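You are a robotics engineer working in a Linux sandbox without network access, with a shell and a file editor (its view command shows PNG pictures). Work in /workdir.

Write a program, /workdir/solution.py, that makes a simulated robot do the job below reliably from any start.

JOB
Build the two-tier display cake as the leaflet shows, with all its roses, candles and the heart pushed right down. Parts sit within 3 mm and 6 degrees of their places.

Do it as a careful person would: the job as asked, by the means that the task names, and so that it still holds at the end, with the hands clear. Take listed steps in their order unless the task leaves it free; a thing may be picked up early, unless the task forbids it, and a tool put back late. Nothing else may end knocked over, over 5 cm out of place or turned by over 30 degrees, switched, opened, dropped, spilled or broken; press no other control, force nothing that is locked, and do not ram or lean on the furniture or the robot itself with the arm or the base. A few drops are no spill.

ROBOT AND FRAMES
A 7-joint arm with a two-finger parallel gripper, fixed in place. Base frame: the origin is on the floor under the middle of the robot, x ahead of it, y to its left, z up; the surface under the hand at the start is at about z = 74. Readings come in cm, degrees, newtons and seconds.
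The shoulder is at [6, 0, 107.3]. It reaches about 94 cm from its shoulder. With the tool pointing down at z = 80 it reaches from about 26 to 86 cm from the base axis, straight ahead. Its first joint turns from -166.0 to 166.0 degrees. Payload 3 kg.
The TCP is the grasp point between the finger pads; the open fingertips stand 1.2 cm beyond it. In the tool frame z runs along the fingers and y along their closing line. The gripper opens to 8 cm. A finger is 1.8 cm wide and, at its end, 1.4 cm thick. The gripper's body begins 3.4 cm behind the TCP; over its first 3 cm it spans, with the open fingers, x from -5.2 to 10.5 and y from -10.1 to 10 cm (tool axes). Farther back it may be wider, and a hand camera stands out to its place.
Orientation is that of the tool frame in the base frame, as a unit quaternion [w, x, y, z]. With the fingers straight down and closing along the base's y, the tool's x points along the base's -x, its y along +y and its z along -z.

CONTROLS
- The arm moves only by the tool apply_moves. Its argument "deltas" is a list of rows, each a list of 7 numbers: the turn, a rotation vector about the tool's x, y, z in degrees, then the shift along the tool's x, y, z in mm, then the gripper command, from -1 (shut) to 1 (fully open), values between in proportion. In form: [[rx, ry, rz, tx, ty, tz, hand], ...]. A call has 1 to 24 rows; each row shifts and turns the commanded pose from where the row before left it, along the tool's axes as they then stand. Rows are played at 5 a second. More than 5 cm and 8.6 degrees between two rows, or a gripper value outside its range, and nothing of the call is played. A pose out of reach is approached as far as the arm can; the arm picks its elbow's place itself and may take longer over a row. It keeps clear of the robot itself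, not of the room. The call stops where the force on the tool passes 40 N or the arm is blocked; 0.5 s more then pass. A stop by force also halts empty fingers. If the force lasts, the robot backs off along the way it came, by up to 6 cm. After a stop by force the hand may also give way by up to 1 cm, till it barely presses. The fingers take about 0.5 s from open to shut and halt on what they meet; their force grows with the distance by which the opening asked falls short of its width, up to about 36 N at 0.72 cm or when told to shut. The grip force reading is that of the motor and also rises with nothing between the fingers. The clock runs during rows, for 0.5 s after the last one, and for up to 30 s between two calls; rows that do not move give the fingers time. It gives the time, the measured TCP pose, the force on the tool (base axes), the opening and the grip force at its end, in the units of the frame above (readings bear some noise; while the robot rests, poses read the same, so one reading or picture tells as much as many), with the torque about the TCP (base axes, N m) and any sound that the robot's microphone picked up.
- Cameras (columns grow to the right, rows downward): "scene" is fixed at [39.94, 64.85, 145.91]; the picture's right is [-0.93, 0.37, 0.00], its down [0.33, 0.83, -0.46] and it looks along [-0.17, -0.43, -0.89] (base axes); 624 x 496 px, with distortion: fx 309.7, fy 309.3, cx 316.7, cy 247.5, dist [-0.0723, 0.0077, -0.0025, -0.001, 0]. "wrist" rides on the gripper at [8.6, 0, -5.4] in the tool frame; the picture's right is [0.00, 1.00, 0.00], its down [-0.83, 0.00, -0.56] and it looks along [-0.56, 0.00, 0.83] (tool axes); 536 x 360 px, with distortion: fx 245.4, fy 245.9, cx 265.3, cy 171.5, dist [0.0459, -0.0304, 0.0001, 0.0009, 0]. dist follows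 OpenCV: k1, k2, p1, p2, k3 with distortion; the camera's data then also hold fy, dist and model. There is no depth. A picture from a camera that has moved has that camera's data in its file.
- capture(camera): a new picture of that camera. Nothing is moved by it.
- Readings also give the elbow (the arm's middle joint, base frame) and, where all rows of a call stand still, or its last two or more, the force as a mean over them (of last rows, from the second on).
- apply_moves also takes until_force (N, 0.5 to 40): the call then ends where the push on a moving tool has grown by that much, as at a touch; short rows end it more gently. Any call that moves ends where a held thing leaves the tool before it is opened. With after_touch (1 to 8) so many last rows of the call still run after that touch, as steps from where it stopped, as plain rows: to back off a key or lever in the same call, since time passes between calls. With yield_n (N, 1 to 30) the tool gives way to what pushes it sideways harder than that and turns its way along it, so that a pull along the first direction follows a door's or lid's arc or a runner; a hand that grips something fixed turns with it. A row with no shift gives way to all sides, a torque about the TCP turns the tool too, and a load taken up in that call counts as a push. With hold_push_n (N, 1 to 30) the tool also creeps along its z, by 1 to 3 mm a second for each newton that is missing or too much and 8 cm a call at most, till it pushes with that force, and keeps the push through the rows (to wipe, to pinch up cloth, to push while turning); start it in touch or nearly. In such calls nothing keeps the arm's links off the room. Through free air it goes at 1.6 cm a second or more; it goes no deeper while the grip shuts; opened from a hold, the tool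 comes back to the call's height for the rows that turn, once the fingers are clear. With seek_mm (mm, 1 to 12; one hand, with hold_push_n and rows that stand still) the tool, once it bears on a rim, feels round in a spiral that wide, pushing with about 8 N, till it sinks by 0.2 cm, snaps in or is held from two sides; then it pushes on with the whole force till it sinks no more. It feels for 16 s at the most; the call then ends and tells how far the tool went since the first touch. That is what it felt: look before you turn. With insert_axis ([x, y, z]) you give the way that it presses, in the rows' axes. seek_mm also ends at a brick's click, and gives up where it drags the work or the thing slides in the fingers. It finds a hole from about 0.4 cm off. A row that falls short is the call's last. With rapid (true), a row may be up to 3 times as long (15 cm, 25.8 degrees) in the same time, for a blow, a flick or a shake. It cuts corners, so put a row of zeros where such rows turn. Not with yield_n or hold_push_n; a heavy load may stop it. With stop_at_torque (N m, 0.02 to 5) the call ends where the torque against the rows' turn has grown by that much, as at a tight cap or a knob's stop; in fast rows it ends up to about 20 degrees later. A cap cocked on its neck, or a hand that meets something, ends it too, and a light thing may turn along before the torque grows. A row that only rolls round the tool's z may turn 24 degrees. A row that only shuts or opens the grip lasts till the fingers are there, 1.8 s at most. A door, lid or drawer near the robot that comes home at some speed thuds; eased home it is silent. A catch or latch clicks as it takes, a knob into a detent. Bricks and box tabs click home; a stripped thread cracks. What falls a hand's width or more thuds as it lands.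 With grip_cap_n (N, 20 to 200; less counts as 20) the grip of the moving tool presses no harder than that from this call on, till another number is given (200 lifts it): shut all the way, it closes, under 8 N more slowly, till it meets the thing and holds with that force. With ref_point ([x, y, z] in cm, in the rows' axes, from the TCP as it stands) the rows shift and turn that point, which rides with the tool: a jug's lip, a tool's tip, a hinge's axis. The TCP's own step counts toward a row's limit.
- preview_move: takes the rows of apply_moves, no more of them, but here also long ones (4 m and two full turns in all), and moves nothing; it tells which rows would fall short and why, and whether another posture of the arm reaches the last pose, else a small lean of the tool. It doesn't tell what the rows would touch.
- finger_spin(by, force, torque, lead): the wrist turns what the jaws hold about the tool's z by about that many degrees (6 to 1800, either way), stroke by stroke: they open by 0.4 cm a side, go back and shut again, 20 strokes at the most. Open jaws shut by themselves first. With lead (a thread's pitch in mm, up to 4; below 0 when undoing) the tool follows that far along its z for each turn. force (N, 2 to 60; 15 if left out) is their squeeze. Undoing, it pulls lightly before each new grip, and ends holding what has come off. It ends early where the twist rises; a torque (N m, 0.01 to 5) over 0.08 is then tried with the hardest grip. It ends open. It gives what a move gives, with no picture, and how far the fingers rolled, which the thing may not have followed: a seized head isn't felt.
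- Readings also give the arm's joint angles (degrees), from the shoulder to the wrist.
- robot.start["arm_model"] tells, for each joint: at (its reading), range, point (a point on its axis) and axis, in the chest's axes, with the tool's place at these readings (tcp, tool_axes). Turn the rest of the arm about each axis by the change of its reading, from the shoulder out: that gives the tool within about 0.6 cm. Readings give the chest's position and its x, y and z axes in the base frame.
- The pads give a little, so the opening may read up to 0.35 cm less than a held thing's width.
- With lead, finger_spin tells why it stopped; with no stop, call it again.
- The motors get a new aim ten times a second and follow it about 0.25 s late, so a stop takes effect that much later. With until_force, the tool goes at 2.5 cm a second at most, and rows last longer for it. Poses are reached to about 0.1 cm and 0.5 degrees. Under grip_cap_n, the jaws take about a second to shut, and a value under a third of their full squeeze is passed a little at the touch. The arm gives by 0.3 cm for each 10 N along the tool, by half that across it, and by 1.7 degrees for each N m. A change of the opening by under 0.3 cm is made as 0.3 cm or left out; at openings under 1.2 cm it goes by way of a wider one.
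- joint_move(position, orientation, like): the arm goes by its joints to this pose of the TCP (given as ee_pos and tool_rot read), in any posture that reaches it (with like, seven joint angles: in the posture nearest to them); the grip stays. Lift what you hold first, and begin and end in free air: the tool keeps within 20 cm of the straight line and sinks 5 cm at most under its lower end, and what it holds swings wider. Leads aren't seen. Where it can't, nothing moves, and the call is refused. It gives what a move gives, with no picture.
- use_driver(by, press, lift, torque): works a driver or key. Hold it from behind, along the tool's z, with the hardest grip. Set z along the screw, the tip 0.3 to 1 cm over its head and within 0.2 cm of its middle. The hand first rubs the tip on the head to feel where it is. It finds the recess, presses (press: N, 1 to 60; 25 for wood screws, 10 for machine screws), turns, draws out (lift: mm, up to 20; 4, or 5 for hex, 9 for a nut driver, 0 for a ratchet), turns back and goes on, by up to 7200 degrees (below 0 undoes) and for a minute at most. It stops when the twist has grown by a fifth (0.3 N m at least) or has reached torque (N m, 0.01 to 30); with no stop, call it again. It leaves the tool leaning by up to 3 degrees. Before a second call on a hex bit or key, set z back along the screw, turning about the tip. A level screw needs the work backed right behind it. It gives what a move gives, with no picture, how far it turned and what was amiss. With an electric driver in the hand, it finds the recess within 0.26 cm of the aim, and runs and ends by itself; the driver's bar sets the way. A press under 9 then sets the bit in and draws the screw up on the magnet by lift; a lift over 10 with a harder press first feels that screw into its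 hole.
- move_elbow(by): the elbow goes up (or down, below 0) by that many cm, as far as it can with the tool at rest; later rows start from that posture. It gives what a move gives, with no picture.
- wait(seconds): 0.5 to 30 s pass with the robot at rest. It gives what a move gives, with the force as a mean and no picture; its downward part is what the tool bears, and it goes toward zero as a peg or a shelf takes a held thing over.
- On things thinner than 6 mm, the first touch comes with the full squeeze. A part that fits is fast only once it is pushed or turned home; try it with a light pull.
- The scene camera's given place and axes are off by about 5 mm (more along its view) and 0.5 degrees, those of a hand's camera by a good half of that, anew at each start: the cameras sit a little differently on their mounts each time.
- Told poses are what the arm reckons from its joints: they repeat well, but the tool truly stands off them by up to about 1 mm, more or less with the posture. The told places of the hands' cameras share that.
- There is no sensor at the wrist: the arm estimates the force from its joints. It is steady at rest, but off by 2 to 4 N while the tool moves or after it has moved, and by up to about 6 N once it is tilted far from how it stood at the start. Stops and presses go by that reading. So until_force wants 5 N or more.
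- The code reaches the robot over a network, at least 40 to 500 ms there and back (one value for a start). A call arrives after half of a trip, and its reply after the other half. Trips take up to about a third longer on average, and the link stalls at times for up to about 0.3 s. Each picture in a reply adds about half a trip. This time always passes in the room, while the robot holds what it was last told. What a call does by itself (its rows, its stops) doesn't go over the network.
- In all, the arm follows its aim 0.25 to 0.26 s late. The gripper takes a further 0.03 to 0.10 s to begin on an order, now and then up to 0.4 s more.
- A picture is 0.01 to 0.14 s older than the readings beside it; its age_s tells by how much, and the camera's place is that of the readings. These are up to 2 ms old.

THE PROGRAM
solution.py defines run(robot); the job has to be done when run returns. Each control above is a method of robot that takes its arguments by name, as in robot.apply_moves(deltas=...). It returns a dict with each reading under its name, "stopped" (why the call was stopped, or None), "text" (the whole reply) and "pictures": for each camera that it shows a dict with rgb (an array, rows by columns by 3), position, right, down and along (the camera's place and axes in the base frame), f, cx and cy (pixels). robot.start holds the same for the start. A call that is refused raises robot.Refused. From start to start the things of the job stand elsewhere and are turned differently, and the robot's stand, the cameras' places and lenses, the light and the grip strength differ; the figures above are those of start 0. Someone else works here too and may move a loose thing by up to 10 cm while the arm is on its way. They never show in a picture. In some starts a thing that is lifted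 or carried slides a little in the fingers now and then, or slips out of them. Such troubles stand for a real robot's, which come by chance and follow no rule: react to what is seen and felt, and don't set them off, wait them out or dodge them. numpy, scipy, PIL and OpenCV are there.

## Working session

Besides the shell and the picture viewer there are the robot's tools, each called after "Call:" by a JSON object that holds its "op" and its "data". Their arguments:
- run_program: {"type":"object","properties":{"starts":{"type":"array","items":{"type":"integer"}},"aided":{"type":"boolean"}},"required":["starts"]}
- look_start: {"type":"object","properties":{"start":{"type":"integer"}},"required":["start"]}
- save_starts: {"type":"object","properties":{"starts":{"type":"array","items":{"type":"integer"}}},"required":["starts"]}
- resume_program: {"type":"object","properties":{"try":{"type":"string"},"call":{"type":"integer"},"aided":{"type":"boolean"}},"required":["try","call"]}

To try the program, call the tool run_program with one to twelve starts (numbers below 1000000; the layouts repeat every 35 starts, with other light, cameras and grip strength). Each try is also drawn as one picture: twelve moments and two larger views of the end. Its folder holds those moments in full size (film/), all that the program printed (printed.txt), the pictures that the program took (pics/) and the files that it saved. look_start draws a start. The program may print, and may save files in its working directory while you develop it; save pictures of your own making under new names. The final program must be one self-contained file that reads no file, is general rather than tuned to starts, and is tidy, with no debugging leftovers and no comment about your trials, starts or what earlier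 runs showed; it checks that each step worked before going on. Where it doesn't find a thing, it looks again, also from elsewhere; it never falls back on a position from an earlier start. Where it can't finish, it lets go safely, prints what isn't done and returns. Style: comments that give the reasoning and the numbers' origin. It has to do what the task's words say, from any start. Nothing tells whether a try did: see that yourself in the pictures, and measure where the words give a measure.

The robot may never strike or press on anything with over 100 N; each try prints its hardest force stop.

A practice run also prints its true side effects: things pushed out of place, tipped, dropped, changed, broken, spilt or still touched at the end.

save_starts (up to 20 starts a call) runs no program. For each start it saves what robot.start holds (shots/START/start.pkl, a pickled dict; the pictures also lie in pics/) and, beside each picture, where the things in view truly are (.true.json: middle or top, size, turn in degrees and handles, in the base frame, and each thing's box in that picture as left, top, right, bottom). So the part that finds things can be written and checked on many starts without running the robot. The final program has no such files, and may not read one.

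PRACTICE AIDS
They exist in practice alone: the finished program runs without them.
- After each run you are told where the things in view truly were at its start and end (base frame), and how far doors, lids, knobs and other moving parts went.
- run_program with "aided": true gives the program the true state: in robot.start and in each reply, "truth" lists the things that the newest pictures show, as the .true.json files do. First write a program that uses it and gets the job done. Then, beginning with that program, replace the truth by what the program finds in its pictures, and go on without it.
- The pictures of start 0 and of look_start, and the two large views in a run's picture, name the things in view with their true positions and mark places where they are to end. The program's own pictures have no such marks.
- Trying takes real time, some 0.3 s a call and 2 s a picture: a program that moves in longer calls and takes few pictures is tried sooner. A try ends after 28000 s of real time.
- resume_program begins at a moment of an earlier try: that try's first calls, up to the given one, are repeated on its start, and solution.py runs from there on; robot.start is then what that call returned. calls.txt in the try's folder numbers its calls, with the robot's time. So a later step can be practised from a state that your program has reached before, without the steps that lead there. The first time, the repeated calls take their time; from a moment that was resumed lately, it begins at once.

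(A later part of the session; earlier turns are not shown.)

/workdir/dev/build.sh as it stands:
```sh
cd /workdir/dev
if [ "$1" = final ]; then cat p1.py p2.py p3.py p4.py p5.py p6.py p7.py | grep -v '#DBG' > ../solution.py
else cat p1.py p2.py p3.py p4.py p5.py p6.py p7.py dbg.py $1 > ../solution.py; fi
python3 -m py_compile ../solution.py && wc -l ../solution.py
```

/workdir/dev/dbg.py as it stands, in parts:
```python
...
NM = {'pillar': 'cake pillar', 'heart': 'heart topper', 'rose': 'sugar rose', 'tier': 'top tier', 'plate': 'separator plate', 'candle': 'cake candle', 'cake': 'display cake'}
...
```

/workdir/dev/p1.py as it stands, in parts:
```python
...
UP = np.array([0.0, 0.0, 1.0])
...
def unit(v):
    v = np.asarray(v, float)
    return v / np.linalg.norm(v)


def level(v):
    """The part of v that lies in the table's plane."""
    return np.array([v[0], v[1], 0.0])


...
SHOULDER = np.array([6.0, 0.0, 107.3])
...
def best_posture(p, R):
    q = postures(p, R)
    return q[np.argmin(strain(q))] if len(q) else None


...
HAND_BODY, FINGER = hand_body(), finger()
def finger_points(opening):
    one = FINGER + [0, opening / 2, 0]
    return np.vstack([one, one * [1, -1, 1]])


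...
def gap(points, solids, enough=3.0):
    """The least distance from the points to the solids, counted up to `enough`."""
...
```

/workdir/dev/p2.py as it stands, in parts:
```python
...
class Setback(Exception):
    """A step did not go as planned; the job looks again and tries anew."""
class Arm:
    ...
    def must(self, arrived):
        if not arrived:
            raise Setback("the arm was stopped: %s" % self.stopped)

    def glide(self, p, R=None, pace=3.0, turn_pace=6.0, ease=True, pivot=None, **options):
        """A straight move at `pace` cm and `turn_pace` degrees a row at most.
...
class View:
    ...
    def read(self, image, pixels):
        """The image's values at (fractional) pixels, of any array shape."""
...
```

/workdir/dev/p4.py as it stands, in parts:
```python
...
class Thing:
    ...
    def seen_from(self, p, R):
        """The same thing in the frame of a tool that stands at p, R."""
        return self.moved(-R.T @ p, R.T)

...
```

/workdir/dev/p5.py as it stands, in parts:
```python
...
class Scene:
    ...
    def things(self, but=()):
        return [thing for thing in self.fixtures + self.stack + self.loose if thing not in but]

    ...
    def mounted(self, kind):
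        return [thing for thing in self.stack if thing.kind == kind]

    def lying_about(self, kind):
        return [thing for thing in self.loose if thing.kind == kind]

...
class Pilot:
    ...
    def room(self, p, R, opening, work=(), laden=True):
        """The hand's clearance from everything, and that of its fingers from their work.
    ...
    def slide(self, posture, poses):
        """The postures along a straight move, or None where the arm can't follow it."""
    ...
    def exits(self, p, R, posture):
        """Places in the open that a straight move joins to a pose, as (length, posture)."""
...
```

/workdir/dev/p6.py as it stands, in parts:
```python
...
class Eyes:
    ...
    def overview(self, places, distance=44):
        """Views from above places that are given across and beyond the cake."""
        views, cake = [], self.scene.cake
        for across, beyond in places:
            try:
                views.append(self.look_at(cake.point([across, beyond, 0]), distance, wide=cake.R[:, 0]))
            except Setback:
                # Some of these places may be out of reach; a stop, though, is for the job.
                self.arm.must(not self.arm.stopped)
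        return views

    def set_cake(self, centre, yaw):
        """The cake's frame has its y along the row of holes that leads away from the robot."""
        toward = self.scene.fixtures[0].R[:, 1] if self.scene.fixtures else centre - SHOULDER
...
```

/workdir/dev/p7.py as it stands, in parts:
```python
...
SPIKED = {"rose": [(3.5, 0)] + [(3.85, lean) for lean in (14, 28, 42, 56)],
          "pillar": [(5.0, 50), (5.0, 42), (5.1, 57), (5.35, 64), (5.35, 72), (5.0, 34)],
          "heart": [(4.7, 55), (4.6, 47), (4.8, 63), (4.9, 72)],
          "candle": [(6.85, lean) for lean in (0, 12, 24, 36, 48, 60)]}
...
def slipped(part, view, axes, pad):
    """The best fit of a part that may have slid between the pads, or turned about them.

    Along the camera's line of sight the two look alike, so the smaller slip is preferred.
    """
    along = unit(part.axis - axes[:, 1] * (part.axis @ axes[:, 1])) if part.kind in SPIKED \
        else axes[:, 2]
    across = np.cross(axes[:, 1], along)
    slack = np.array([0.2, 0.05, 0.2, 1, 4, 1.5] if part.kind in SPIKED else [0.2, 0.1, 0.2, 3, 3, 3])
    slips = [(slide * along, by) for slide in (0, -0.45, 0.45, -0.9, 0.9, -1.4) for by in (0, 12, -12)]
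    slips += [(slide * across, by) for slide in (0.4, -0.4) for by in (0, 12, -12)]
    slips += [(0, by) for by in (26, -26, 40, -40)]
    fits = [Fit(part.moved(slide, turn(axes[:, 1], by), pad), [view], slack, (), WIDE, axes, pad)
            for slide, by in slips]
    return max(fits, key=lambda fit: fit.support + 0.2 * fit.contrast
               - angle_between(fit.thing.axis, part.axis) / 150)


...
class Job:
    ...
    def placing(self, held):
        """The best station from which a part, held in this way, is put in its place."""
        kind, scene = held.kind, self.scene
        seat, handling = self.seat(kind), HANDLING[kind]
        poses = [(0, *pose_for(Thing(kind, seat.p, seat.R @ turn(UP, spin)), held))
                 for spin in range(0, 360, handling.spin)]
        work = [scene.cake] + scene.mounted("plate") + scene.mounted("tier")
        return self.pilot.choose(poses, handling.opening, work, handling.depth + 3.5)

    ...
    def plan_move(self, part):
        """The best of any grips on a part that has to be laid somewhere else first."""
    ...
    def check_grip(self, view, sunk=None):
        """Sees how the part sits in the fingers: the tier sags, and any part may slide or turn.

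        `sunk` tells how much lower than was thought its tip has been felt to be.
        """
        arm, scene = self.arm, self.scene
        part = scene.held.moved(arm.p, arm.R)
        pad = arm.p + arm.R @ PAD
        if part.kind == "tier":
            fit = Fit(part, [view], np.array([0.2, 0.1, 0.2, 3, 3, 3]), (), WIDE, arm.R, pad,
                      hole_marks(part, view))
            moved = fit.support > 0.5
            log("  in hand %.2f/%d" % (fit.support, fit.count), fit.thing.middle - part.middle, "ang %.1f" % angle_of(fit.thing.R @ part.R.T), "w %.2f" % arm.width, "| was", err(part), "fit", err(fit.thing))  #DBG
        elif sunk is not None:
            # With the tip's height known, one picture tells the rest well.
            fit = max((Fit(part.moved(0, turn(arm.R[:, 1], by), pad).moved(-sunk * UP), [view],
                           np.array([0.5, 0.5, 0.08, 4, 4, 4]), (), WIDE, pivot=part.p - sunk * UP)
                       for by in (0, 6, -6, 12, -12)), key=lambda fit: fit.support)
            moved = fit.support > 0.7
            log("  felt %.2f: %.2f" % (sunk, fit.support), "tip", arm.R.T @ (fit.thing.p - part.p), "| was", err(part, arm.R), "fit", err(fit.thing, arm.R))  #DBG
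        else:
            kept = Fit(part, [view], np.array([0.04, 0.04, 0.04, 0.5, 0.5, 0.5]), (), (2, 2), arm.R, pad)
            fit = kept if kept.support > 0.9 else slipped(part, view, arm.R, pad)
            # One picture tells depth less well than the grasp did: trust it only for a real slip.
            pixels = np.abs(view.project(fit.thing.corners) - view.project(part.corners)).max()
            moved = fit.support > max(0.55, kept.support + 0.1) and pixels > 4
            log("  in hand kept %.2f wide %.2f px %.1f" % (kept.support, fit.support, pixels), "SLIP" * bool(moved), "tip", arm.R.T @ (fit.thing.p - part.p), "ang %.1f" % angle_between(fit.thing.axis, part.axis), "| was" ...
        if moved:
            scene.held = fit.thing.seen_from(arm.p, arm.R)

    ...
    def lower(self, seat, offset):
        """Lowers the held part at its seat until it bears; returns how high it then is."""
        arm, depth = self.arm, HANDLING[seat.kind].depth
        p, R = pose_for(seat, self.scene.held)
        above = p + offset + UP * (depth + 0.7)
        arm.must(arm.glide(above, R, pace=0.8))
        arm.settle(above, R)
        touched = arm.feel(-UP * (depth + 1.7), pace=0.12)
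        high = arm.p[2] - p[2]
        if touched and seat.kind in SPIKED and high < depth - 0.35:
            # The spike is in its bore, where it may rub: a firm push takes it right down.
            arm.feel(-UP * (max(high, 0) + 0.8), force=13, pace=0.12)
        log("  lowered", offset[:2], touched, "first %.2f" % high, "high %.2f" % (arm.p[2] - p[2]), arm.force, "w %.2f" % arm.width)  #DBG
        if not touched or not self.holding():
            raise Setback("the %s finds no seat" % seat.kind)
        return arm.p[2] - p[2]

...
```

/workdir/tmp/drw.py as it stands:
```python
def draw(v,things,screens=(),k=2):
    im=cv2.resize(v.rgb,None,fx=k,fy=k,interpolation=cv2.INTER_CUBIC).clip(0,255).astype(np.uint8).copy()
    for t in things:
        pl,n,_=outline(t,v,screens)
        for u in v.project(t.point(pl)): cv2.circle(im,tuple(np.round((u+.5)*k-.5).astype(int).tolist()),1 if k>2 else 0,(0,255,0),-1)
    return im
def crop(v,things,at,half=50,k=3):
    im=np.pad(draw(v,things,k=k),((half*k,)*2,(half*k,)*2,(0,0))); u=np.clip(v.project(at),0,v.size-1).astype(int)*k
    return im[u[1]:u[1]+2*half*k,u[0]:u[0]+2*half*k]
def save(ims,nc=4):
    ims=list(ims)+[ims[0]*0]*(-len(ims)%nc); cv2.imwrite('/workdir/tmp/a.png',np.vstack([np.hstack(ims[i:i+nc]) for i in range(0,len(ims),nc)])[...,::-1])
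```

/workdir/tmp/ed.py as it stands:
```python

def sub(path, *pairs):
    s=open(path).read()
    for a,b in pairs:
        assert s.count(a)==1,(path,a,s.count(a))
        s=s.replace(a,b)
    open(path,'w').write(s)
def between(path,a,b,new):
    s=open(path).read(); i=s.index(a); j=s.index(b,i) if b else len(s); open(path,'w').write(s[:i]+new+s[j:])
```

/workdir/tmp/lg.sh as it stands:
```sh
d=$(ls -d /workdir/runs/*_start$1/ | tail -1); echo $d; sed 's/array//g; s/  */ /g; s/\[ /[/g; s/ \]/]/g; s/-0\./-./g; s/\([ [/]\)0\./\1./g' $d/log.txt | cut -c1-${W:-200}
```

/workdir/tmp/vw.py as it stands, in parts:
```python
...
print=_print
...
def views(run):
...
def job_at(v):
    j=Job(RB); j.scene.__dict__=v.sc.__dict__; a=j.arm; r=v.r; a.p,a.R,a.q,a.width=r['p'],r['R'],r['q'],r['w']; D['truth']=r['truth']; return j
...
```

```bash
cd /workdir; bash tmp/lg.sh 9 | awk '$1+0>=35 && $1+0<=60' | grep -vE "cake [0-9.]|ends" | cut -c1-170; rm -f tmp/a.png; python3 tmp/vw.py 034_start9 "[37,39,59]" 1.2 3
```

```text
 35/162 confirm pillar 1.00/.77/131 [-. . -.] e[.04 .07 -.] t90/90 y-.2
 35/162 pick cost 3.5 lean 72 tilt 20 camz -.31
 36/167 confirm pillar .98/.59/133 [.03 -.06 .] e[.06 .01 -.] t90/90 y-.4
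 36/172 grip w 1.56 [-.01 .02 .03] [.48 1.61 3.7]
 37/181 stack 3 [.04 .] turn -.02 res .02
 38/184 in hand kept .75 wide .87 px 13.2 SLIP tip [.39 -. .56] ang 6.2 | was e[-.15 .08 -.02] t0/0 fit e[.08 .09 .12] t6/0
 39/186 in hand kept .32 wide .54 px 26.6 tip [-.44 -.02 .5] ang 6.0 | was e[.09 .11 .17] t0/6 fit e[-.55 .12 .28] t6/6
 39/186 place cost .0
 39/189 lowered [. -.] True first 2.45 high 2.45 [-.9 -.9 -.6] w 1.56
 39/195 lowered [-.24 -.18] True first 2.42 high 2.42 [1.6 -1.2 .9] w 1.56
 39/201 lowered [.24 .18] True first 2.45 high 2.45 [.7 -.1 .7] w 1.56
 39/207 lowered [.18 -.24] True first 2.45 high 2.45 [1.5 -.1 1.9] w 1.56
 39/212 lowered [-.18 .24] True first 2.46 high 2.46 [.8 .5 .5] w 1.56
 39/220 lowered [-.47 -.37] True first .57 high .26 [1.6 -.1 -1.7] w 1.56
 40/223 seated .85/.14/88 [-.11 -.01 .13] askew 2.5 | seat e[. .08 .] t0/0
 40/223 fetch pillar [50. 4.17]
 41/227 confirm pillar .99/.76/132 [. . -.] e[-.09 -.01 -.01] t90/90 y0.3
 41/227 pick cost 2.6 lean 72 tilt 20 camz .31
 42/230 confirm pillar 1.00/.71/167 [-. .05 -.] e[-.09 .05 -.02] t90/90 y0.3
 42/235 grip w 1.57 [.01 .03 .03] [.09 2.65 .79]
 43/239 stack 6 [-.02 .02] turn -.13 res .05
 44/242 in hand kept .99 wide 1.00 px 2.2 tip [.02 .07 .07] ang 1.1 | was e[.05 .05 .1] t0/0 fit e[.1 .09 .09] t1/0
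 44/242 place cost .3
 44/249 lowered [. .] True first -.00 high -.00 [-1.4 -2.1 2.5] w 1.57
 45/252 seated .94/-.16/200 [-.06 -.02 -.06] askew .5 | seat e[-.03 .04 .] t0/0
 45/252 fetch pillar [9.]
 46/257 confirm pillar 1.00/.67/128 [-. . -.] e[-.14 .05 -.] t90/90 y-.1
 46/257 re-lay inf .0
 46/257 pick cost .0 lean 90 tilt 0 camz .00
 47/261 confirm pillar 1.00/.73/163 [.01 . -.] e[-.13 .05 -.01] t90/90 y-.1
 47/266 grip w .00 [-.05 .04 .02] [-1.18 .59 -.4]
 47/267 SETBACK the fingers missed the pillar
 50/277 tier .96/.84
 50/277 plate 1.00/.93
 50/277 block .98/.83
 50/277 sites r0.44/.00 c0.96/.51 r0.53/.00 c0.90/.55 c0.94/.42 c0.70/-.00 c0.90/.50 r0.49/.00 c0.68/-.00
 50/277 bar .94/.88
 50/277 riser .15/.00
 50/277 []
 50/277 pillar .04/.02
 50/277 pillar .98/.67 .32/.15 .39/.20 .35/.14 .28/.22 .39/.16
 50/277 heart .95/.74
 50/277 []
 50/277 []
 50/277 walls [([-57.98, -.09])]
 50/277 survey missing {} [('tier', -17, 11, 3), ('plate', -33, 4, 4), ('block', 27, -6, 1), ('candle', 32, -7, 5), ('candle', 28, -1, 5), ('candle', 23, 0, 5), ('candle'
 50/277 fetch pillar [11.04]
 51/280 confirm pillar 1.00/.70/131 [-. . -.] e[-.08 .07 -.] t90/90 y-.2
 51/280 re-lay inf 2.0
 51/280 pick cost 2.0 lean 90 tilt 0 camz .00
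 52/284 confirm pillar 1.00/.54/172 [.02 -.08 -.01] e[-.05 -.01 -.01] t90/90 y-.1
 52/289 grip w 4.90 [.01 .07 -.06] [-.6 .48 .5]
 52/299 set down [12.13 -20.69 1.18] tilt 91 cost 5.2
 55/307 pillar .98/.78 .98/.78 .98/.78 .97/.78 .97/.77
 55/307 hunt pillar [37.84 -14.93 75.18] missing 0 [(([37.81, -14.88, 75.06]), 'e[.05 -. -.04] t90/90 y0.1')]
 55/307 fetch pillar [3.]
 56/309 confirm pillar 1.00/.75/127 [. . -.] e[.06 -. -.04] t90/90 y0.1
 56/309 pick cost 1.3 lean 72 tilt 18 camz -.31
 57/313 confirm pillar .99/.65/134 [-.02 -.02 .] e[.04 -.02 -.04] t90/90 y0.0
 57/318 grip w 1.58 [-.09 .01 -.07] [-2.25 -.16 .81]
 58/328 stack 4 [.01 -.03] turn .09 res .04
 59/331 in hand kept .85 wide .64 px 5.7 tip [.09 .32 -.13] ang 2.4 | was e[-.16 -.01 -.1] t0/0 fit e[-.06 .13 -.2] t2/0
 59/331 place cost .5
 59/338 lowered [. .] True first -.07 high -.07 [-1. 1. 2.3] w 1.58
 60/341 seated .77/.02/86 [-.15 -.14 .19] askew 3.8 | seat e[.02 .1 -.] t0/0
 60/341 fetch plate [.01]
```

View /workdir/tmp/a.png

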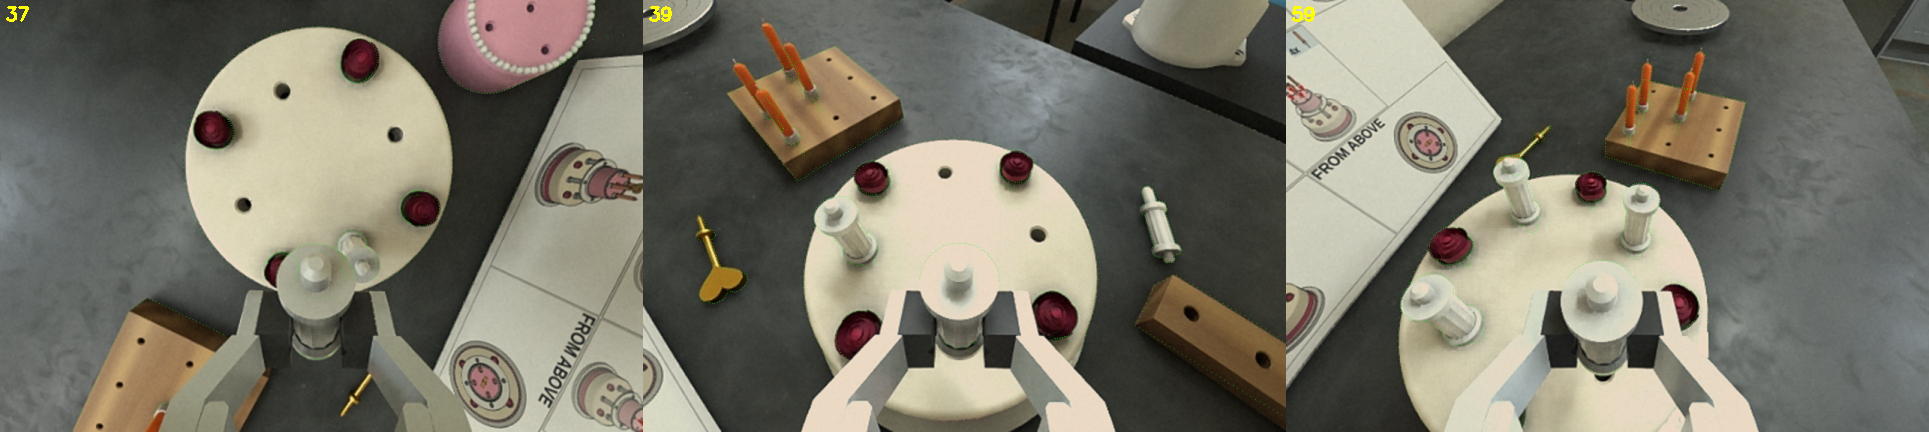

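```bash
cd /workdir; cat > tmp/sl2.py <<'E'
exec(open('/workdir/tmp/vw.py').read().split("if __name__")[0])
V=views('034_start9'); v=V[47]; j=job_at(v); part=j.scene.lying_about('pillar')[0]; print(part.middle, part.axis, v.r['p'], v.r['R'], v.r['w'])
c,st=j.plan_move(part); print(c,st.p,st.R,st.opening,st.posture); print(part.seen_from(st.p,st.R).p)
print([ (i,V[i].r['p'],V[i].r['w']) for i in (47,48)])
E
OMP_NUM_THREADS=1 python3 tmp/sl2.py; sed -n '262,268p' runs/034_start9/calls.txt | cut -c1-260;  rm -f tmp/a.png; python3 tmp/vw.py 034_start9 "[47,52]" 1.2 2
```

```text
[77.97 26.   75.1 ] [ 0.11  0.99 -0.  ] [78.03 26.71 80.83] [[-0.11 -0.99  0.  ]
 [-0.99  0.11  0.  ]
 [-0.   -0.   -1.  ]] 2.67
0.03039780672596447 [78.05 26.75 75.75] [[-0.11 -0.99  0.  ]
 [-0.99  0.11  0.  ]
 [ 0.    0.   -1.  ]] 2.7 [ 22.43  60.2   -3.27  63.52   3.41  56.37 -65.01]
[ 4.95 -0.    0.65]
[(47, array([78.03, 26.71, 80.83]), 2.67), (48, array([ 59.72,  -2.03, 109.26]), 3.2)]
262 449.3 s apply_moves
263 450.1 s apply_moves
264 452.0 s apply_moves
265 453.8 s apply_moves
266 454.9 s apply_moves
267 456.1 s apply_moves
268 459.1 s apply_moves
```

View /workdir/tmp/a.png

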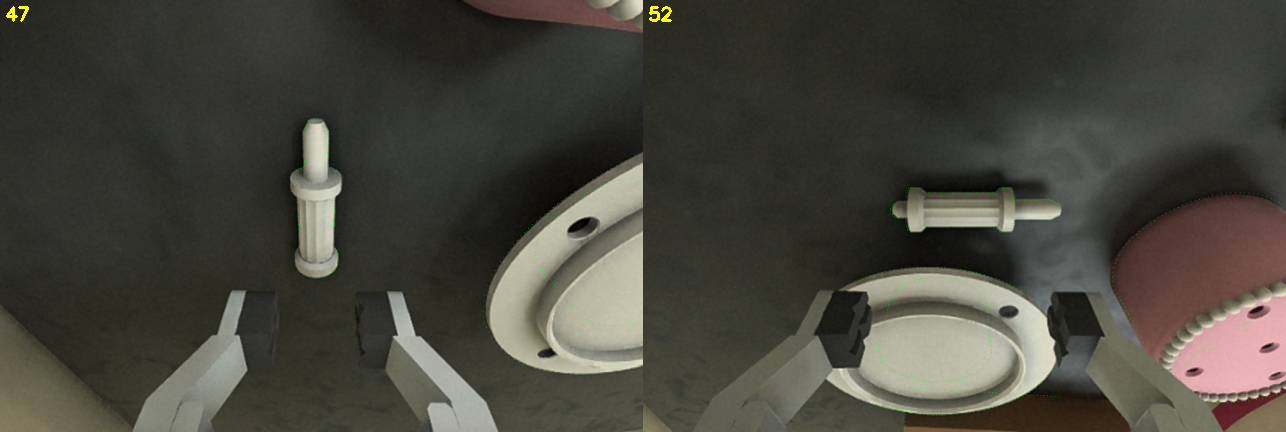

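```bash
cd /workdir; cat > tmp/sl2.py <<'E'
exec(open('/workdir/tmp/vw.py').read().split("if __name__")[0])
V=views('034_start9')
for i in range(45,53): print(i,[(u['centre'],u['yaw']) for u in V[i].r['truth'] if u['name']==NM['pillar'] and u['tilt']>45])
E
OMP_NUM_THREADS=1 python3 tmp/sl2.py; ls runs/034_start9 runs/034_start9/film; grep -n "no free way\|no candle" -B6 -A3 runs/034_start9/log.txt | cut -c1-200 | head -60
```

```text
45 [([78.1, 25.9, 75.1], 174.0)]
46 [([78.1, 25.9, 75.1], 174.0)]
47 [([78.1, 25.9, 75.1], 174.0)]
48 [([72.8, 28.5, 75.1], -173.0)]
49 [([72.8, 28.5, 75.1], -173.0)]
50 [([72.8, 28.5, 75.1], -173.0)]
51 [([72.8, 28.5, 75.1], -173.0)]
52 [([72.8, 28.5, 75.1], -173.0)]
runs/034_start9:
calls.txt
film
film.png
log.txt
pics
printed.txt
solution.py
views.pkl

runs/034_start9/film:
00_0s.png
01_43s.png
02_85s.png
03_129s.png
04_184s.png
05_264s.png
06_366s.png
07_507s.png
08_702s.png
09_829s.png
10_969s.png
11_1045s.png
195- 80/452   stack 3 [-0.03  0.02] turn -0.15 res 0.00
196- 81/454   in hand kept 1.00 wide 0.98 px 3.5 tip [ 0.04 -0.   -0.05] ang 0.4 | was e[-0.1   0.09  0.05] t0/0 y-1.3 fit e[-0.07  0.12 -0.01] t0/0 y-0.4
197- 81/454   place cost 0.1
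198- 81/461   lowered [ 0. -0.] True first -0.10 high -0.10 [-3.9  1.3  2.6] w 0.42
199- 82/464   seated 0.97/0.61/186 [ 0.11 -0.05 -0.14] askew 1.0 | seat e[-0.07  0.09 -0.02] t0/0 y-0.4
200- 82/464 fetch candle [0.11 0.1  0.11 0.11]
201: 82/464 SETBACK there is no free way to [ 63. -34.  93.]
202- 82/466   cake 0.00/0.00/0 [0. 0. 0.]
203- 82/466   []
204- 82/466   []
--
228- 82/466   []
229- 82/466   []
230- 82/466   candle 0.00/0.00 0.00/0.00 0.00/0.00 0.00/0.00
231- 82/466   []
232- 82/466 walls [array([-57.97,  -0.3 ])]
233- 82/466 survey missing {'block': 1, 'bar': 1, 'riser': 1, 'candle': 4} []
234: 82/466 SETBACK no candle is to be seen
235- 85/476   cake 0.77/0.55/461 [-0.07 -0.04  0.  ]
236- 85/476   []
237- 85/476   []
```

```bash
cd /workdir; cat > tmp/sl2.py <<'E'
exec(open('/workdir/tmp/vw.py').read().split("if __name__")[0])
V=views('034_start9'); v=V[82]; j=job_at(v); P=j.pilot; p,R,q=j.arm.p,j.arm.R,j.arm.q
print(p,R[:,2],q,j.arm.width,P.room(p,R,j.arm.width), list(P.exits(p,R,q)))
inward = unit(level(SHOULDER - p))
for way in (UP, -R[:, 2], unit(UP + 0.6 * inward), unit(0.4 * UP + inward), unit(UP - 0.6 * inward)):
    print(way,[(np.round(P.room(p+way*l,R,j.arm.width)[0],2), P.slide(q,[(p+way*l,R)]) is not None) for l in (1.5,3,5,7.5)])
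print([(t.kind,round(gap(np.vstack([finger_points(j.arm.width),HAND_BODY])@R.T+p,t.solids),2)) for t in j.scene.things()])
E
OMP_NUM_THREADS=1 python3 tmp/sl2.py
```

```text
[60.79 -2.81 95.92] [-0.95 -0.01 -0.31] [ -1.1  70.9  -1.8  30.1  -2.8 151.1  -4.4] 2.42 (np.float64(0.9757173434019872), np.float64(20.679451290806867)) []
[0. 0. 1.] [(np.float64(0.4), False), (np.float64(0.4), False), (np.float64(0.73), False), (np.float64(2.14), False)]
[0.95 0.01 0.31] [(np.float64(1.61), False), (np.float64(2.08), False), (np.float64(3.0), False), (np.float64(3.0), False)]
[-0.51  0.03  0.86] [(np.float64(-0.36), True), (np.float64(-0.42), True), (np.float64(-0.41), True), (np.float64(1.42), True)]
[-0.93  0.05  0.37] [(np.float64(0.03), True), (np.float64(-0.38), True), (np.float64(-0.42), True), (np.float64(-0.41), True)]
[ 0.51 -0.03  0.86] [(np.float64(1.17), False), (np.float64(1.94), False), (np.float64(3.0), False), (np.float64(3.0), False)]
[('leaflet', 3.0), ('cake', 3.0), ('rose', 3.0), ('rose', 3.0), ('rose', 3.0), ('rose', 3.0), ('pillar', 3.0), ('pillar', 3.0), ('pillar', 3.0), ('pillar', 3.0), ('plate', 3.0), ('tier', np.float64(1.15)), ('heart', np.float64(0.98)), ('block', 3.0), ('candle', 3.0), ('candle', 3.0), ('candle', 3.0), ('candle', 3.0), ('bar', 3.0), ('riser', 3.0)]
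```

```bash
cd /workdir; cat > tmp/e.py <<'E'
exec(open('tmp/ed.py').read())
sub('dev/p5.py',('''        for way in (UP, -R[:, 2], unit(UP + 0.6 * inward), unit(0.4 * UP + inward),
                    unit(UP - 0.6 * inward)):
            q = posture
''','''        aside = np.cross(UP, inward)
        for way in (UP, -R[:, 2], unit(UP + 0.6 * inward), unit(0.4 * UP + inward),
                    unit(UP - 0.6 * inward), unit(UP + 2 * aside), unit(UP - 2 * aside)):
            q = posture
'''))
sub('dev/p6.py',('''                self.arm.must(not self.arm.stopped)
        return views
''','''                self.arm.must(not self.arm.stopped)
        if not views:
            raise Setback("the hand can't get high over the table")
        return views
'''))
sub('dev/p7.py',('''        work = [scene.cake] + scene.mounted("plate") + scene.mounted("tier")
        return''','''        if kind == "heart":
            # The hand leaves it backward, and must have the reach for that.
            poses = [pose for pose in poses if best_posture(pose[1] - 9 * pose[2][:, 2], pose[2]) is not None]
        work = [scene.cake] + scene.mounted("plate") + scene.mounted("tier")
        return'''),
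('''            moved = fit.support > max(0.55, kept.support + 0.1) and pixels > 4''','''            moved = fit.support > max(0.8, kept.support + 0.2) and pixels > 4'''),
('''            fit = kept if kept.support > 0.9 else''','''            fit = kept if kept.support > 0.8 else'''),
('''        arm.must(arm.glide(above, R, pace=0.8))
''','''        arm.must(arm.glide(above, R, pace=0.5, until_force=12))
'''),
('''    slack = np.array([0.2, 0.05, 0.2, 1, 4, 1.5] if part.kind in SPIKED else [0.2, 0.1, 0.2, 3, 3, 3])
''','''    slack = np.array([0.2, 0.05, 0.2, 1, 4, 1.5] if part.kind in SPIKED else [0.2, 0.1, 0.2, 1, 2, 1])
'''))
E
python3 tmp/e.py; bash dev/build.sh
```

```text
2342 ../solution.py
```

Call:
{"op": "run_program", "data": {"starts": [1,3,4,6,7,10], "aided": true}}

```text
start 1: the program ran to its end; ended at 1368 s after 595 calls; force stops 0; side effects: none; picture: runs/035_start1/film.png
truly, at the start (base frame, cm): cake pillar middle [42.0, -5.8, 75.1], turned -10.0 degrees; sugar rose middle [62.0, -27.4, 76.7], turned -117.0 degrees; cake pillar middle [43.9, 9.5, 75.1], turned -160.0 degrees; sugar rose middle [59.6, -32.0, 76.7], turned -117.0 degrees; cake pillar middle [80.8, -1.5, 75.1], turned 40.0 degrees; sugar rose middle [57.3, -36.7, 76.7], turned -117.0 degrees; cake pillar middle [79.0, -12.3, 75.1], turned -149.0 degrees; sugar rose middle [66.6, -29.7, 76.7], turned -117.0 degrees; separator plate middle [70.5, 27.6, 77.6], turned -57.0 degrees; top tier middle [74.2, 9.0, 76.7], turned -90.0 degrees; heart topper middle [44.8, -30.9, 74.6], turned -135.0 degrees; cake candle middle [64.3, -34.3, 78.9], turned -117.0 degrees; cake candle middle [62.0, -39.0, 78.9], turned -117.0 degrees; cake candle middle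 [71.3, -32.0, 78.9], turned -117.0 degrees; cake candle middle [68.9, -36.7, 78.9], turned -117.0 degrees; display cake middle [63.6, -8.0, 78.1], turned -90.0 degrees
truly, at the end (base frame, cm): cake pillar middle [68.0, -12.4, 83.9], turned -143.0 degrees; sugar rose middle [55.8, -7.9, 81.9], turned 113.0 degrees; cake pillar middle [59.2, -12.4, 83.9], turned 165.0 degrees; cake pillar middle [59.2, -3.6, 83.9], turned 70.0 degrees; sugar rose middle [63.6, -15.8, 81.9], turned 114.0 degrees; separator plate middle [63.6, -8.1, 87.8], turned 179.0 degrees; top tier middle [63.6, -8.0, 90.3], turned 180.0 degrees; heart topper middle [63.6, -8.0, 95.5], turned 90.0 degrees; cake candle middle [61.2, -10.4, 95.0], turned -107.0 degrees; cake candle middle [66.0, -5.7, 95.0], turned 3.0 degrees; cake candle middle [66.0, -10.5, 95.0], turned -116.0 degrees; cake candle middle [61.2, -5.6, 95.0], turned 114.0 degrees; display cake middle [63.6, -8.0, 78.1], turned -90.0 degrees; pillar block middle [54.6, 16.5, 75.5], turned -90.0 degrees; decoration block middle [64.3, -34.3, 75.5], turned -117.0 degrees
The cake is built. | 5x the hand can't get at the pillar. | 1x the heart is not where it was.
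VERDICT ro2 0.07 t0 | pi3 0.03 t0 | pl1 0.11 t0 y-1 | ti1 0.05 t0 y0 | he1 0.01 t0 y0 | ca4 0.11 t0

start 3: the program ran to its end; ended at 964 s after 514 calls; force stops 0; side effects: none; picture: runs/035_start3/film.png
truly, at the start (base frame, cm): cake pillar middle [44.5, 54.1, 75.1], turned -12.0 degrees; sugar rose middle [67.0, 23.8, 76.7], turned -17.0 degrees; cake pillar middle [23.6, 33.1, 75.1], turned -72.0 degrees; sugar rose middle [72.0, 22.3, 76.7], turned -17.0 degrees; cake pillar middle [39.3, 56.4, 75.1], turned -45.0 degrees; sugar rose middle [88.4, 21.9, 74.9], turned 163.0 degrees; cake pillar middle [18.5, 53.5, 75.1], turned -98.0 degrees; sugar rose middle [68.5, 28.8, 76.7], turned -17.0 degrees; separator plate middle [34.8, 69.1, 77.6], turned -57.0 degrees; top tier middle [50.6, 63.0, 76.7], turned -45.0 degrees; heart topper middle [50.2, 14.4, 74.6], turned 116.0 degrees; cake candle middle [73.5, 27.2, 78.9], turned -17.0 degrees; cake candle middle [78.5, 25.7, 78.9], turned -17.0 degrees; cake candle middle [70.1, 33.7, 78.9], turned -17.0 degrees; cake candle middle [75.1, 32.2, 78.9], turned -17.0 degrees
truly, at the end (base frame, cm): cake pillar middle [47.9, 42.9, 83.9], turned 80.0 degrees; sugar rose middle [59.7, 48.4, 81.9], turned -102.0 degrees; cake pillar middle [54.1, 49.1, 83.9], turned 73.0 degrees; sugar rose middle [59.7, 37.3, 81.9], turned 168.0 degrees; cake pillar middle [54.2, 36.7, 83.9], turned -156.0 degrees; sugar rose middle [48.7, 37.3, 81.9], turned 129.0 degrees; sugar rose middle [48.7, 48.4, 81.9], turned -24.0 degrees; separator plate middle [54.2, 42.9, 87.8], turned -134.0 degrees; top tier middle [54.3, 42.9, 90.3], turned 135.0 degrees; heart topper middle [54.3, 42.9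, 95.5], turned 134.0 degrees; cake candle middle [54.3, 46.3, 95.0], turned -113.0 degrees; cake candle middle [54.3, 39.4, 95.0], turned 8.0 degrees; cake candle middle [50.9, 42.9, 95.0], turned 148.0 degrees; cake candle middle [57.7, 42.8, 95.0], turned -132.0 degrees; display cake middle [54.2, 42.9, 78.1], turned -45.0 degrees; pillar block middle [30.5, 53.8, 75.5], turned -45.0 degrees
The cake is built.
VERDICT ro4 0.06 t0 | pi3 0.07 t0 | pl1 0.03 t0 y1 | ti1 0.14 t0 y-0 | he1 0.13 t0 y-1 | ca4 0.16 t0

start 4: the program ran to its end; ended at 1197 s after 618 calls; force stops 0; side effects: none; picture: runs/035_start4/film.png
truly, at the start (base frame, cm): cake pillar middle [43.0, 1.1, 75.1], turned 175.0 degrees; sugar rose middle [45.2, -28.8, 76.7], turned -70.0 degrees; cake pillar middle [75.1, 0.9, 75.1], turned -151.0 degrees; sugar rose middle [47.0, -33.7, 76.7], turned -70.0 degrees; cake pillar middle [56.5, 10.5, 75.1], turned -162.0 degrees; sugar rose middle [48.7, -38.6, 76.7], turned -70.0 degrees; cake pillar middle [73.5, -15.8, 75.1], turned -96.0 degrees; sugar rose middle [50.1, -27.0, 76.7], turned -70.0 degrees; separator plate middle [66.3, 24.8, 77.6], turned -87.0 degrees; top tier middle [70.3, 10.1, 76.7], turned -90.0 degrees; heart topper middle [72.7, -23.5, 74.6], turned 83.0 degrees; cake candle middle [51.9, -31.9, 78.9], turned -70.0 degrees; cake candle middle [53.6, -36.8, 78.9], turned -70.0 degrees; cake candle middle [55.0, -25.3, 78.9], turned -70.0 degrees; cake candle middle [56.8, -30.2, 78.9], turned -70.0 degrees; decoration block middle [51.9, -31.9, 75.5], turned -70.0 degrees
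truly, at the end (base frame, cm): cake pillar middle [63.1, -12.3, 83.9], turned -130.0 degrees; cake pillar middle [54.3, -3.5, 83.9], turned 21.0 degrees; sugar rose middle [58.6, -15.7, 81.9], turned -50.0 degrees; cake pillar middle [54.3, -12.3, 83.9], turned 136.0 degrees; sugar rose middle [50.9, -8.0, 81.9], turned 130.0 degrees; separator plate middle [58.7, -7.9, 87.8], turned -179.0 degrees; top tier middle [58.8, -7.9, 90.3], turned -180.0 degrees; heart topper middle [58.7, -7.9, 95.5], turned -89.0 degrees; cake candle middle [61.2, -10.4, 95.0], turned 110.0 degrees; cake candle middle [56.4, -10.4, 95.0], turned 161.0 degrees; cake candle middle [61.2, -5.5, 95.0], turned -120.0 degrees; cake candle middle [56.3, -5.6, 95.0], turned 120.0 degrees; display cake middle [58.6, -7.9, 78.1], turned -90.0 degrees; pillar block middle [49.6, 16.5, 75.5], turned -90.0 degrees; decoration block middle [51.9, -31.9, 75.5], turned -70.0 degrees
The cake is built.
VERDICT ro2 0.09 t0 | pi3 0.04 t0 | pl1 0.04 t0 y1 | ti1 0.14 t0 y-0 | he1 0.04 t0 y1 | ca4 0.16 t0

start 6: the program ran to its end; ended at 1016 s after 555 calls; force stops 0; side effects: none; picture: runs/035_start6/film.png
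truly, at the start (base frame, cm): cake pillar middle [10.2, 67.6, 75.1], turned -17.0 degrees; sugar rose middle [53.8, 32.4, 76.7], turned -53.0 degrees; cake pillar middle [21.4, 62.6, 75.1], turned -135.0 degrees; sugar rose middle [57.0, 28.3, 76.7], turned -53.0 degrees; cake pillar middle [26.2, 48.9, 75.1], turned 21.0 degrees; sugar rose middle [60.1, 24.1, 76.7], turned -53.0 degrees; cake pillar middle [21.6, 41.8, 75.1], turned -131.0 degrees; sugar rose middle [58.0, 35.6, 76.7], turned -53.0 degrees; separator plate middle [29.9, 82.9, 77.6], turned -13.0 degrees; top tier middle [46.9, 74.6, 76.7], turned -45.0 degrees; heart topper middle [79.1, 41.0, 74.6], turned 132.0 degrees; cake candle middle [61.1, 31.4, 78.9], turned -53.0 degrees; cake candle middle [64.3, 27.3, 78.9], turned -53.0 degrees; cake candle middle [62.1, 38.7, 78.9], turned -53.0 degrees; cake candle middle [65.3, 34.6, 78.9], turned -53.0 degrees
truly, at the end (base frame, cm): cake pillar middle [50.7, 47.2, 83.9], turned -154.0 degrees; sugar rose middle [56.2, 59.0, 81.9], turned 92.0 degrees; cake pillar middle [44.5, 53.5, 83.9], turned 106.0 degrees; sugar rose middle [45.1, 59.0, 81.9], turned 153.0 degrees; cake pillar middle [50.6, 59.6, 83.9], turned 76.0 degrees; sugar rose middle [56.1, 47.9, 81.9], turned -97.0 degrees; sugar rose middle [45.1, 47.9, 81.9], turned -147.0 degrees; separator plate middle [50.6, 53.4, 87.8], turned -45.0 degrees; top tier middle [50.7, 53.5, 90.3], turned 45.0 degrees; heart topper middle [50.7, 53.5, 95.5], turned 135.0 degrees; cake candle middle [47.3, 53.4, 95.0], turned -68.0 degrees; cake candle middle [50.7, 50.1, 95.0], turned -167.0 degrees; cake candle middle [50.7, 56.9, 95.0], turned -157.0 degrees; cake candle middle [54.1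, 53.4, 95.0], turned 73.0 degrees; display cake middle [50.6, 53.5, 78.1], turned -45.0 degrees; decoration block middle [61.1, 31.4, 75.5], turned -53.0 degrees
The cake is built. | 1x the rose has turned in the fingers.
VERDICT ro4 0.06 t0 | pi3 0.08 t0 | pl1 0.06 t0 y0 | ti1 0.09 t0 y0 | he1 0.08 t0 y0 | ca4 0.09 t0

start 7: the program ran to its end; ended at 740 s after 344 calls; force stops 0; side effects: none; picture: runs/035_start7/film.png
truly, at the start (base frame, cm): cake pillar middle [49.1, 76.2, 75.1], turned 40.0 degrees; sugar rose middle [66.2, 19.8, 76.7], turned -23.0 degrees; cake pillar middle [25.8, 28.9, 75.1], turned 102.0 degrees; sugar rose middle [71.0, 17.8, 76.7], turned -23.0 degrees; cake pillar middle [37.9, 37.9, 75.1], turned -130.0 degrees; sugar rose middle [75.8, 15.8, 76.7], turned -23.0 degrees; cake pillar middle [61.3, 58.4, 75.1], turned -41.0 degrees; sugar rose middle [68.2, 24.6, 76.7], turned -23.0 degrees; separator plate middle [31.3, 70.0, 77.6], turned -38.0 degrees; top tier middle [50.6, 63.0, 76.7], turned -45.0 degrees; heart topper middle [53.3, 13.2, 74.6], turned -179.0 degrees; cake candle middle [73.0, 22.6, 78.9], turned -23.0 degrees; cake candle middle [77.8, 20.6, 78.9], turned -23.0 degrees; cake candle middle [70.2, 29.4, 78.9], turned -23.0 degrees; cake candle middle [75.0, 27.4, 78.9], turned -23.0 degrees; display cake middle [54.2, 42.9, 78.1], turned -45.0 degrees
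truly, at the end (base frame, cm): cake pillar middle [49.1, 76.2, 75.1], turned 40.0 degrees; sugar rose middle [59.7, 48.3, 81.9], turned 163.0 degrees; cake pillar middle [60.4, 42.8, 83.9], turned -117.0 degrees; sugar rose middle [59.7, 37.3, 81.9], turned -10.0 degrees; cake pillar middle [54.1, 49.0, 83.9], turned 73.0 degrees; sugar rose middle [48.7, 48.4, 81.9], turned 113.0 degrees; cake pillar middle [61.3, 58.4, 75.1], turned -41.0 degrees; sugar rose middle [48.7, 37.3, 81.9], turned -7.0 degrees; separator plate middle [31.3, 70.0, 77.6], turned -38.0 degrees; top tier middle [50.6, 63.0, 76.7], turned -45.0 degrees; heart topper middle [53.3, 13.2, 74.6], turned -179.0 degrees; cake candle middle [73.0, 22.6, 78.9], turned -23.0 degrees; cake candle middle [77.8, 20.6, 78.9], turned -23.0 degrees; cake candle middle [70.2, 29.4, 78.9], turned -23.0 degrees; cake candle middle [75.0, 27.4, 78.9], turned -23.0 degrees; display cake middle [54.2, 42.8, 78.1], turned -45.0 degrees
Not in place: 2 of 4 pillar, 1 of 1 plate, 1 of 1 tier, 1 of 1 heart, 4 of 4 candle. | 14x the hand can't get at the pillar.
VERDICT ro4 0.07 t0 | pi4 29.02 t90 | pl1 36.97 t0 y7 | ti1 24.63 t0 y0 | he1 36.26 t93 y46 | ca4 34.08 t0

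start 10: the program ran to its end; ended at 943 s after 495 calls; force stops 0; side effects: none; picture: runs/035_start10/film.png
truly, at the start (base frame, cm): cake pillar middle [44.3, -5.6, 75.1], turned -120.0 degrees; sugar rose middle [69.5, -32.9, 76.7], turned -120.0 degrees; cake pillar middle [43.4, 11.4, 75.1], turned -180.0 degrees; sugar rose middle [67.0, -37.5, 76.7], turned -120.0 degrees; cake pillar middle [35.4, 14.5, 75.1], turned 117.0 degrees; sugar rose middle [64.4, -42.0, 76.7], turned -120.0 degrees; cake pillar middle [61.3, 4.7, 75.1], turned -18.0 degrees; sugar rose middle [74.0, -35.5, 76.7], turned -120.0 degrees; separator plate middle [68.6, 19.5, 77.6], turned -70.0 degrees; top tier middle [75.3, 3.8, 76.7], turned -90.0 degrees; heart topper middle [42.9, -25.3, 74.6], turned -56.0 degrees; cake candle middle [71.5, -40.0, 78.9], turned -120.0 degrees; cake candle middle [68.9, -44.5, 78.9], turned -120.0 degrees; cake candle middle [78.6, -38.1, 78.9], turned -120.0 degrees; cake candle middle [76.0, -42.6, 78.9], turned -120.0 degrees; pillar block middle [54.6, 11.5, 75.5], turned -90.0 degrees
truly, at the end (base frame, cm): cake pillar middle [59.1, -17.4, 83.9], turned -178.0 degrees; sugar rose middle [55.8, -12.9, 81.9], turned 179.0 degrees; cake pillar middle [67.9, -17.5, 83.9], turned -162.0 degrees; cake pillar middle [59.2, -8.6, 83.9], turned -11.0 degrees; sugar rose middle [63.4, -20.8, 81.9], turned -69.0 degrees; separator plate middle [63.6, -13.1, 87.8], turned 179.0 degrees; top tier middle [63.6, -13.1, 90.3], turned 180.0 degrees; heart topper middle [63.7, -13.1, 95.5], turned 90.0 degrees; cake candle middle [66.1, -10.7, 95.0], turned 179.0 degrees; cake candle middle [66.0, -15.5, 95.0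], turned -141.0 degrees; cake candle middle [61.3, -10.7, 95.0], turned -81.0 degrees; cake candle middle [61.3, -15.5, 95.0], turned -70.0 degrees; display cake middle [63.5, -13.0, 78.1], turned -90.0 degrees; pillar block middle [54.6, 11.5, 75.5], turned -90.0 degrees
The cake is built.
VERDICT ro2 0.07 t0 | pi3 0.04 t0 | pl1 0.09 t0 y-0 | ti1 0.10 t0 y1 | he1 0.17 t0 y1 | ca4 0.21 t0
```

```bash
cd /workdir; bash tmp/lg.sh 1 | grep -E "SETBACK|fetch pil|re-lay|set down|pick cost|heart" | sed -n '5,40p' | cut -c1-150; echo; bash tmp/lg.sh 6 | grep -B8 -A8 "SETBACK" | cut -c1-170;  bash tmp/lg.sh 7 | grep -E "fetch pil|survey miss|re-lay" | head -8 | cut -c1-400; rm -f tmp/a.png; python3 tmp/vw.py 035_start7 "[1,7,8]" 1.2 3
```

```text
 25/107 pick cost .1 lean 0 tilt 0 camz .00
 29/132 fetch pillar [.48 50. 50. .5]
 30/134 pick cost .5 lean 50 tilt 40 camz .64
 34/158 fetch pillar [50. 50. 1.21]
 35/161 pick cost .9 lean 42 tilt 48 camz .74
 39/185 fetch pillar [50. 12.68]
 40/188 re-lay inf 3.7
 40/188 pick cost 3.7 lean 85 tilt 6 camz .10
 41/207 set down [6.39 -23.19 1.3] tilt 88 cost 5.5
 44/216 fetch pillar [50. 2.34]
 45/218 pick cost .9 lean 72 tilt 18 camz .32
 49/245 fetch pillar [50]
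 50/248 SETBACK the hand can't get at the pillar
 53/256 heart .89/.69
 53/256 fetch pillar [50]
 54/258 SETBACK the hand can't get at the pillar
 57/266 heart .90/.70
 57/266 fetch pillar [50]
 58/268 SETBACK the hand can't get at the pillar
 61/276 heart .88/.70
 61/276 fetch pillar [50]
 62/278 SETBACK the hand can't get at the pillar
 65/286 heart .86/.68
 65/286 fetch pillar [50]
 66/288 SETBACK the hand can't get at the pillar
 69/296 heart .87/.68
 69/296 fetch pillar [50]
 70/298 re-lay inf 4.7
 70/298 pick cost 4.7 lean 90 tilt 12 camz .21
 71/317 set down [.14 -23.98 1.29] tilt 90 cost 4.9
 74/325 fetch pillar [3.1]
 75/327 pick cost 1.5 lean 72 tilt 19 camz -.32
 81/365 pick cost .0 lean 25 tilt 25 camz .00
 87/395 pick cost .1 lean 48 tilt 48 camz .65
 91/417 fetch heart [4.31]
 92/420 confirm heart .86/.85/161 [.22 .09 .] e[-.13 .04 .05] t93/93 y0.1

 11/ 29 grip w 2.38 [-. -.03 .] [-.83 .49 .58]
 12/ 33 cake 1.00/.69/142 [-. .06 -.]
 12/ 33 stack 7 [-. .01] turn .03 res .02
 13/ 35 in hand kept .57 wide .90 px 9.9 SLIP tip [-.95 -.03 .25] ang 6.2 | was e[.08 .04 .1] t0/0 fit e[-.65 .02 .36] t6/0
 14/ 37 in hand kept .94 wide .94 px 2.1 tip [.05 -.01 .06] ang .3 | was e[-.65 .04 .32] t0/6 fit e[-.6 .03 .38] t1/6
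 14/ 37 place cost .0
 14/ 43 lowered [. -.] True first 2.04 high 2.05 [-.6 -.1 2.6] w 2.38
 15/ 45 felt -.35: .79 tip [.82 .01 -.19] | was e[-.69 . .32] t0/6 fit e[-.11 . .11] t7/6
 15/ 45 SETBACK the rose has turned in the fingers
 16/ 48 cake 1.00/.74/144 [.04 .01 -.]
 16/ 48 stack 7 [.04 -.02] turn -.05 res .02
 17/ 50 in hand kept .79 wide .89 px 5.7 tip [-.62 . .21] ang 5.5 | was e[.01 -.02 .06] t0/1 fit e[-.41 -.02 .28] t5/1
 17/ 50 place cost .0
 17/ 57 lowered [-. .] True first -.04 high -.05 [-3.2 -1.2 12.1] w 2.38
 18/ 60 seated .91/.27/76 [.02 .03 -.08] askew .7 | seat e[-.03 -.07 -.] t0/0
 18/ 60 fetch rose [.33 .34 1.12]
 19/ 62 confirm rose 1.00/.60/53 [-.06 -.02 -.] e[-. .03 -.03] t0/0
 9/ 21 survey missing {} [('tier', -17, 12, 3), ('plate', -35, 3, 4), ('block', 28, -1, 2), ('candle', 21, 2, 5), ('candle', 26, 4, 5), ('candle', 33, 1, 5), ('candle', 28, -1, 5), ('rose', 25, -8, 3)
 29/133 fetch pillar [50. .37 1.17 50.]
 34/160 fetch pillar [50. 1.9 50.]
 39/191 fetch pillar [50 50]
 43/203 survey missing {} [('tier', -17, 12, 3), ('plate', -35, 3, 4), ('block', 28, -1, 2), ('candle', 21, 2, 5), ('candle', 26, 4, 5), ('candle', 32, 1, 5), ('candle', 28, -1, 5), ('bar', -25, -9, 1
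 43/203 fetch pillar [50 50]
 47/214 survey missing {} [('tier', -17, 12, 3), ('plate', -35, 3, 4), ('block', 28, -1, 1), ('candle', 28, -1, 5), ('candle', 26, 4, 5), ('candle', 21, 2, 5), ('candle', 33, 1, 5), ('bar', -25, -9, 1
 47/214 fetch pillar [50 50]
```

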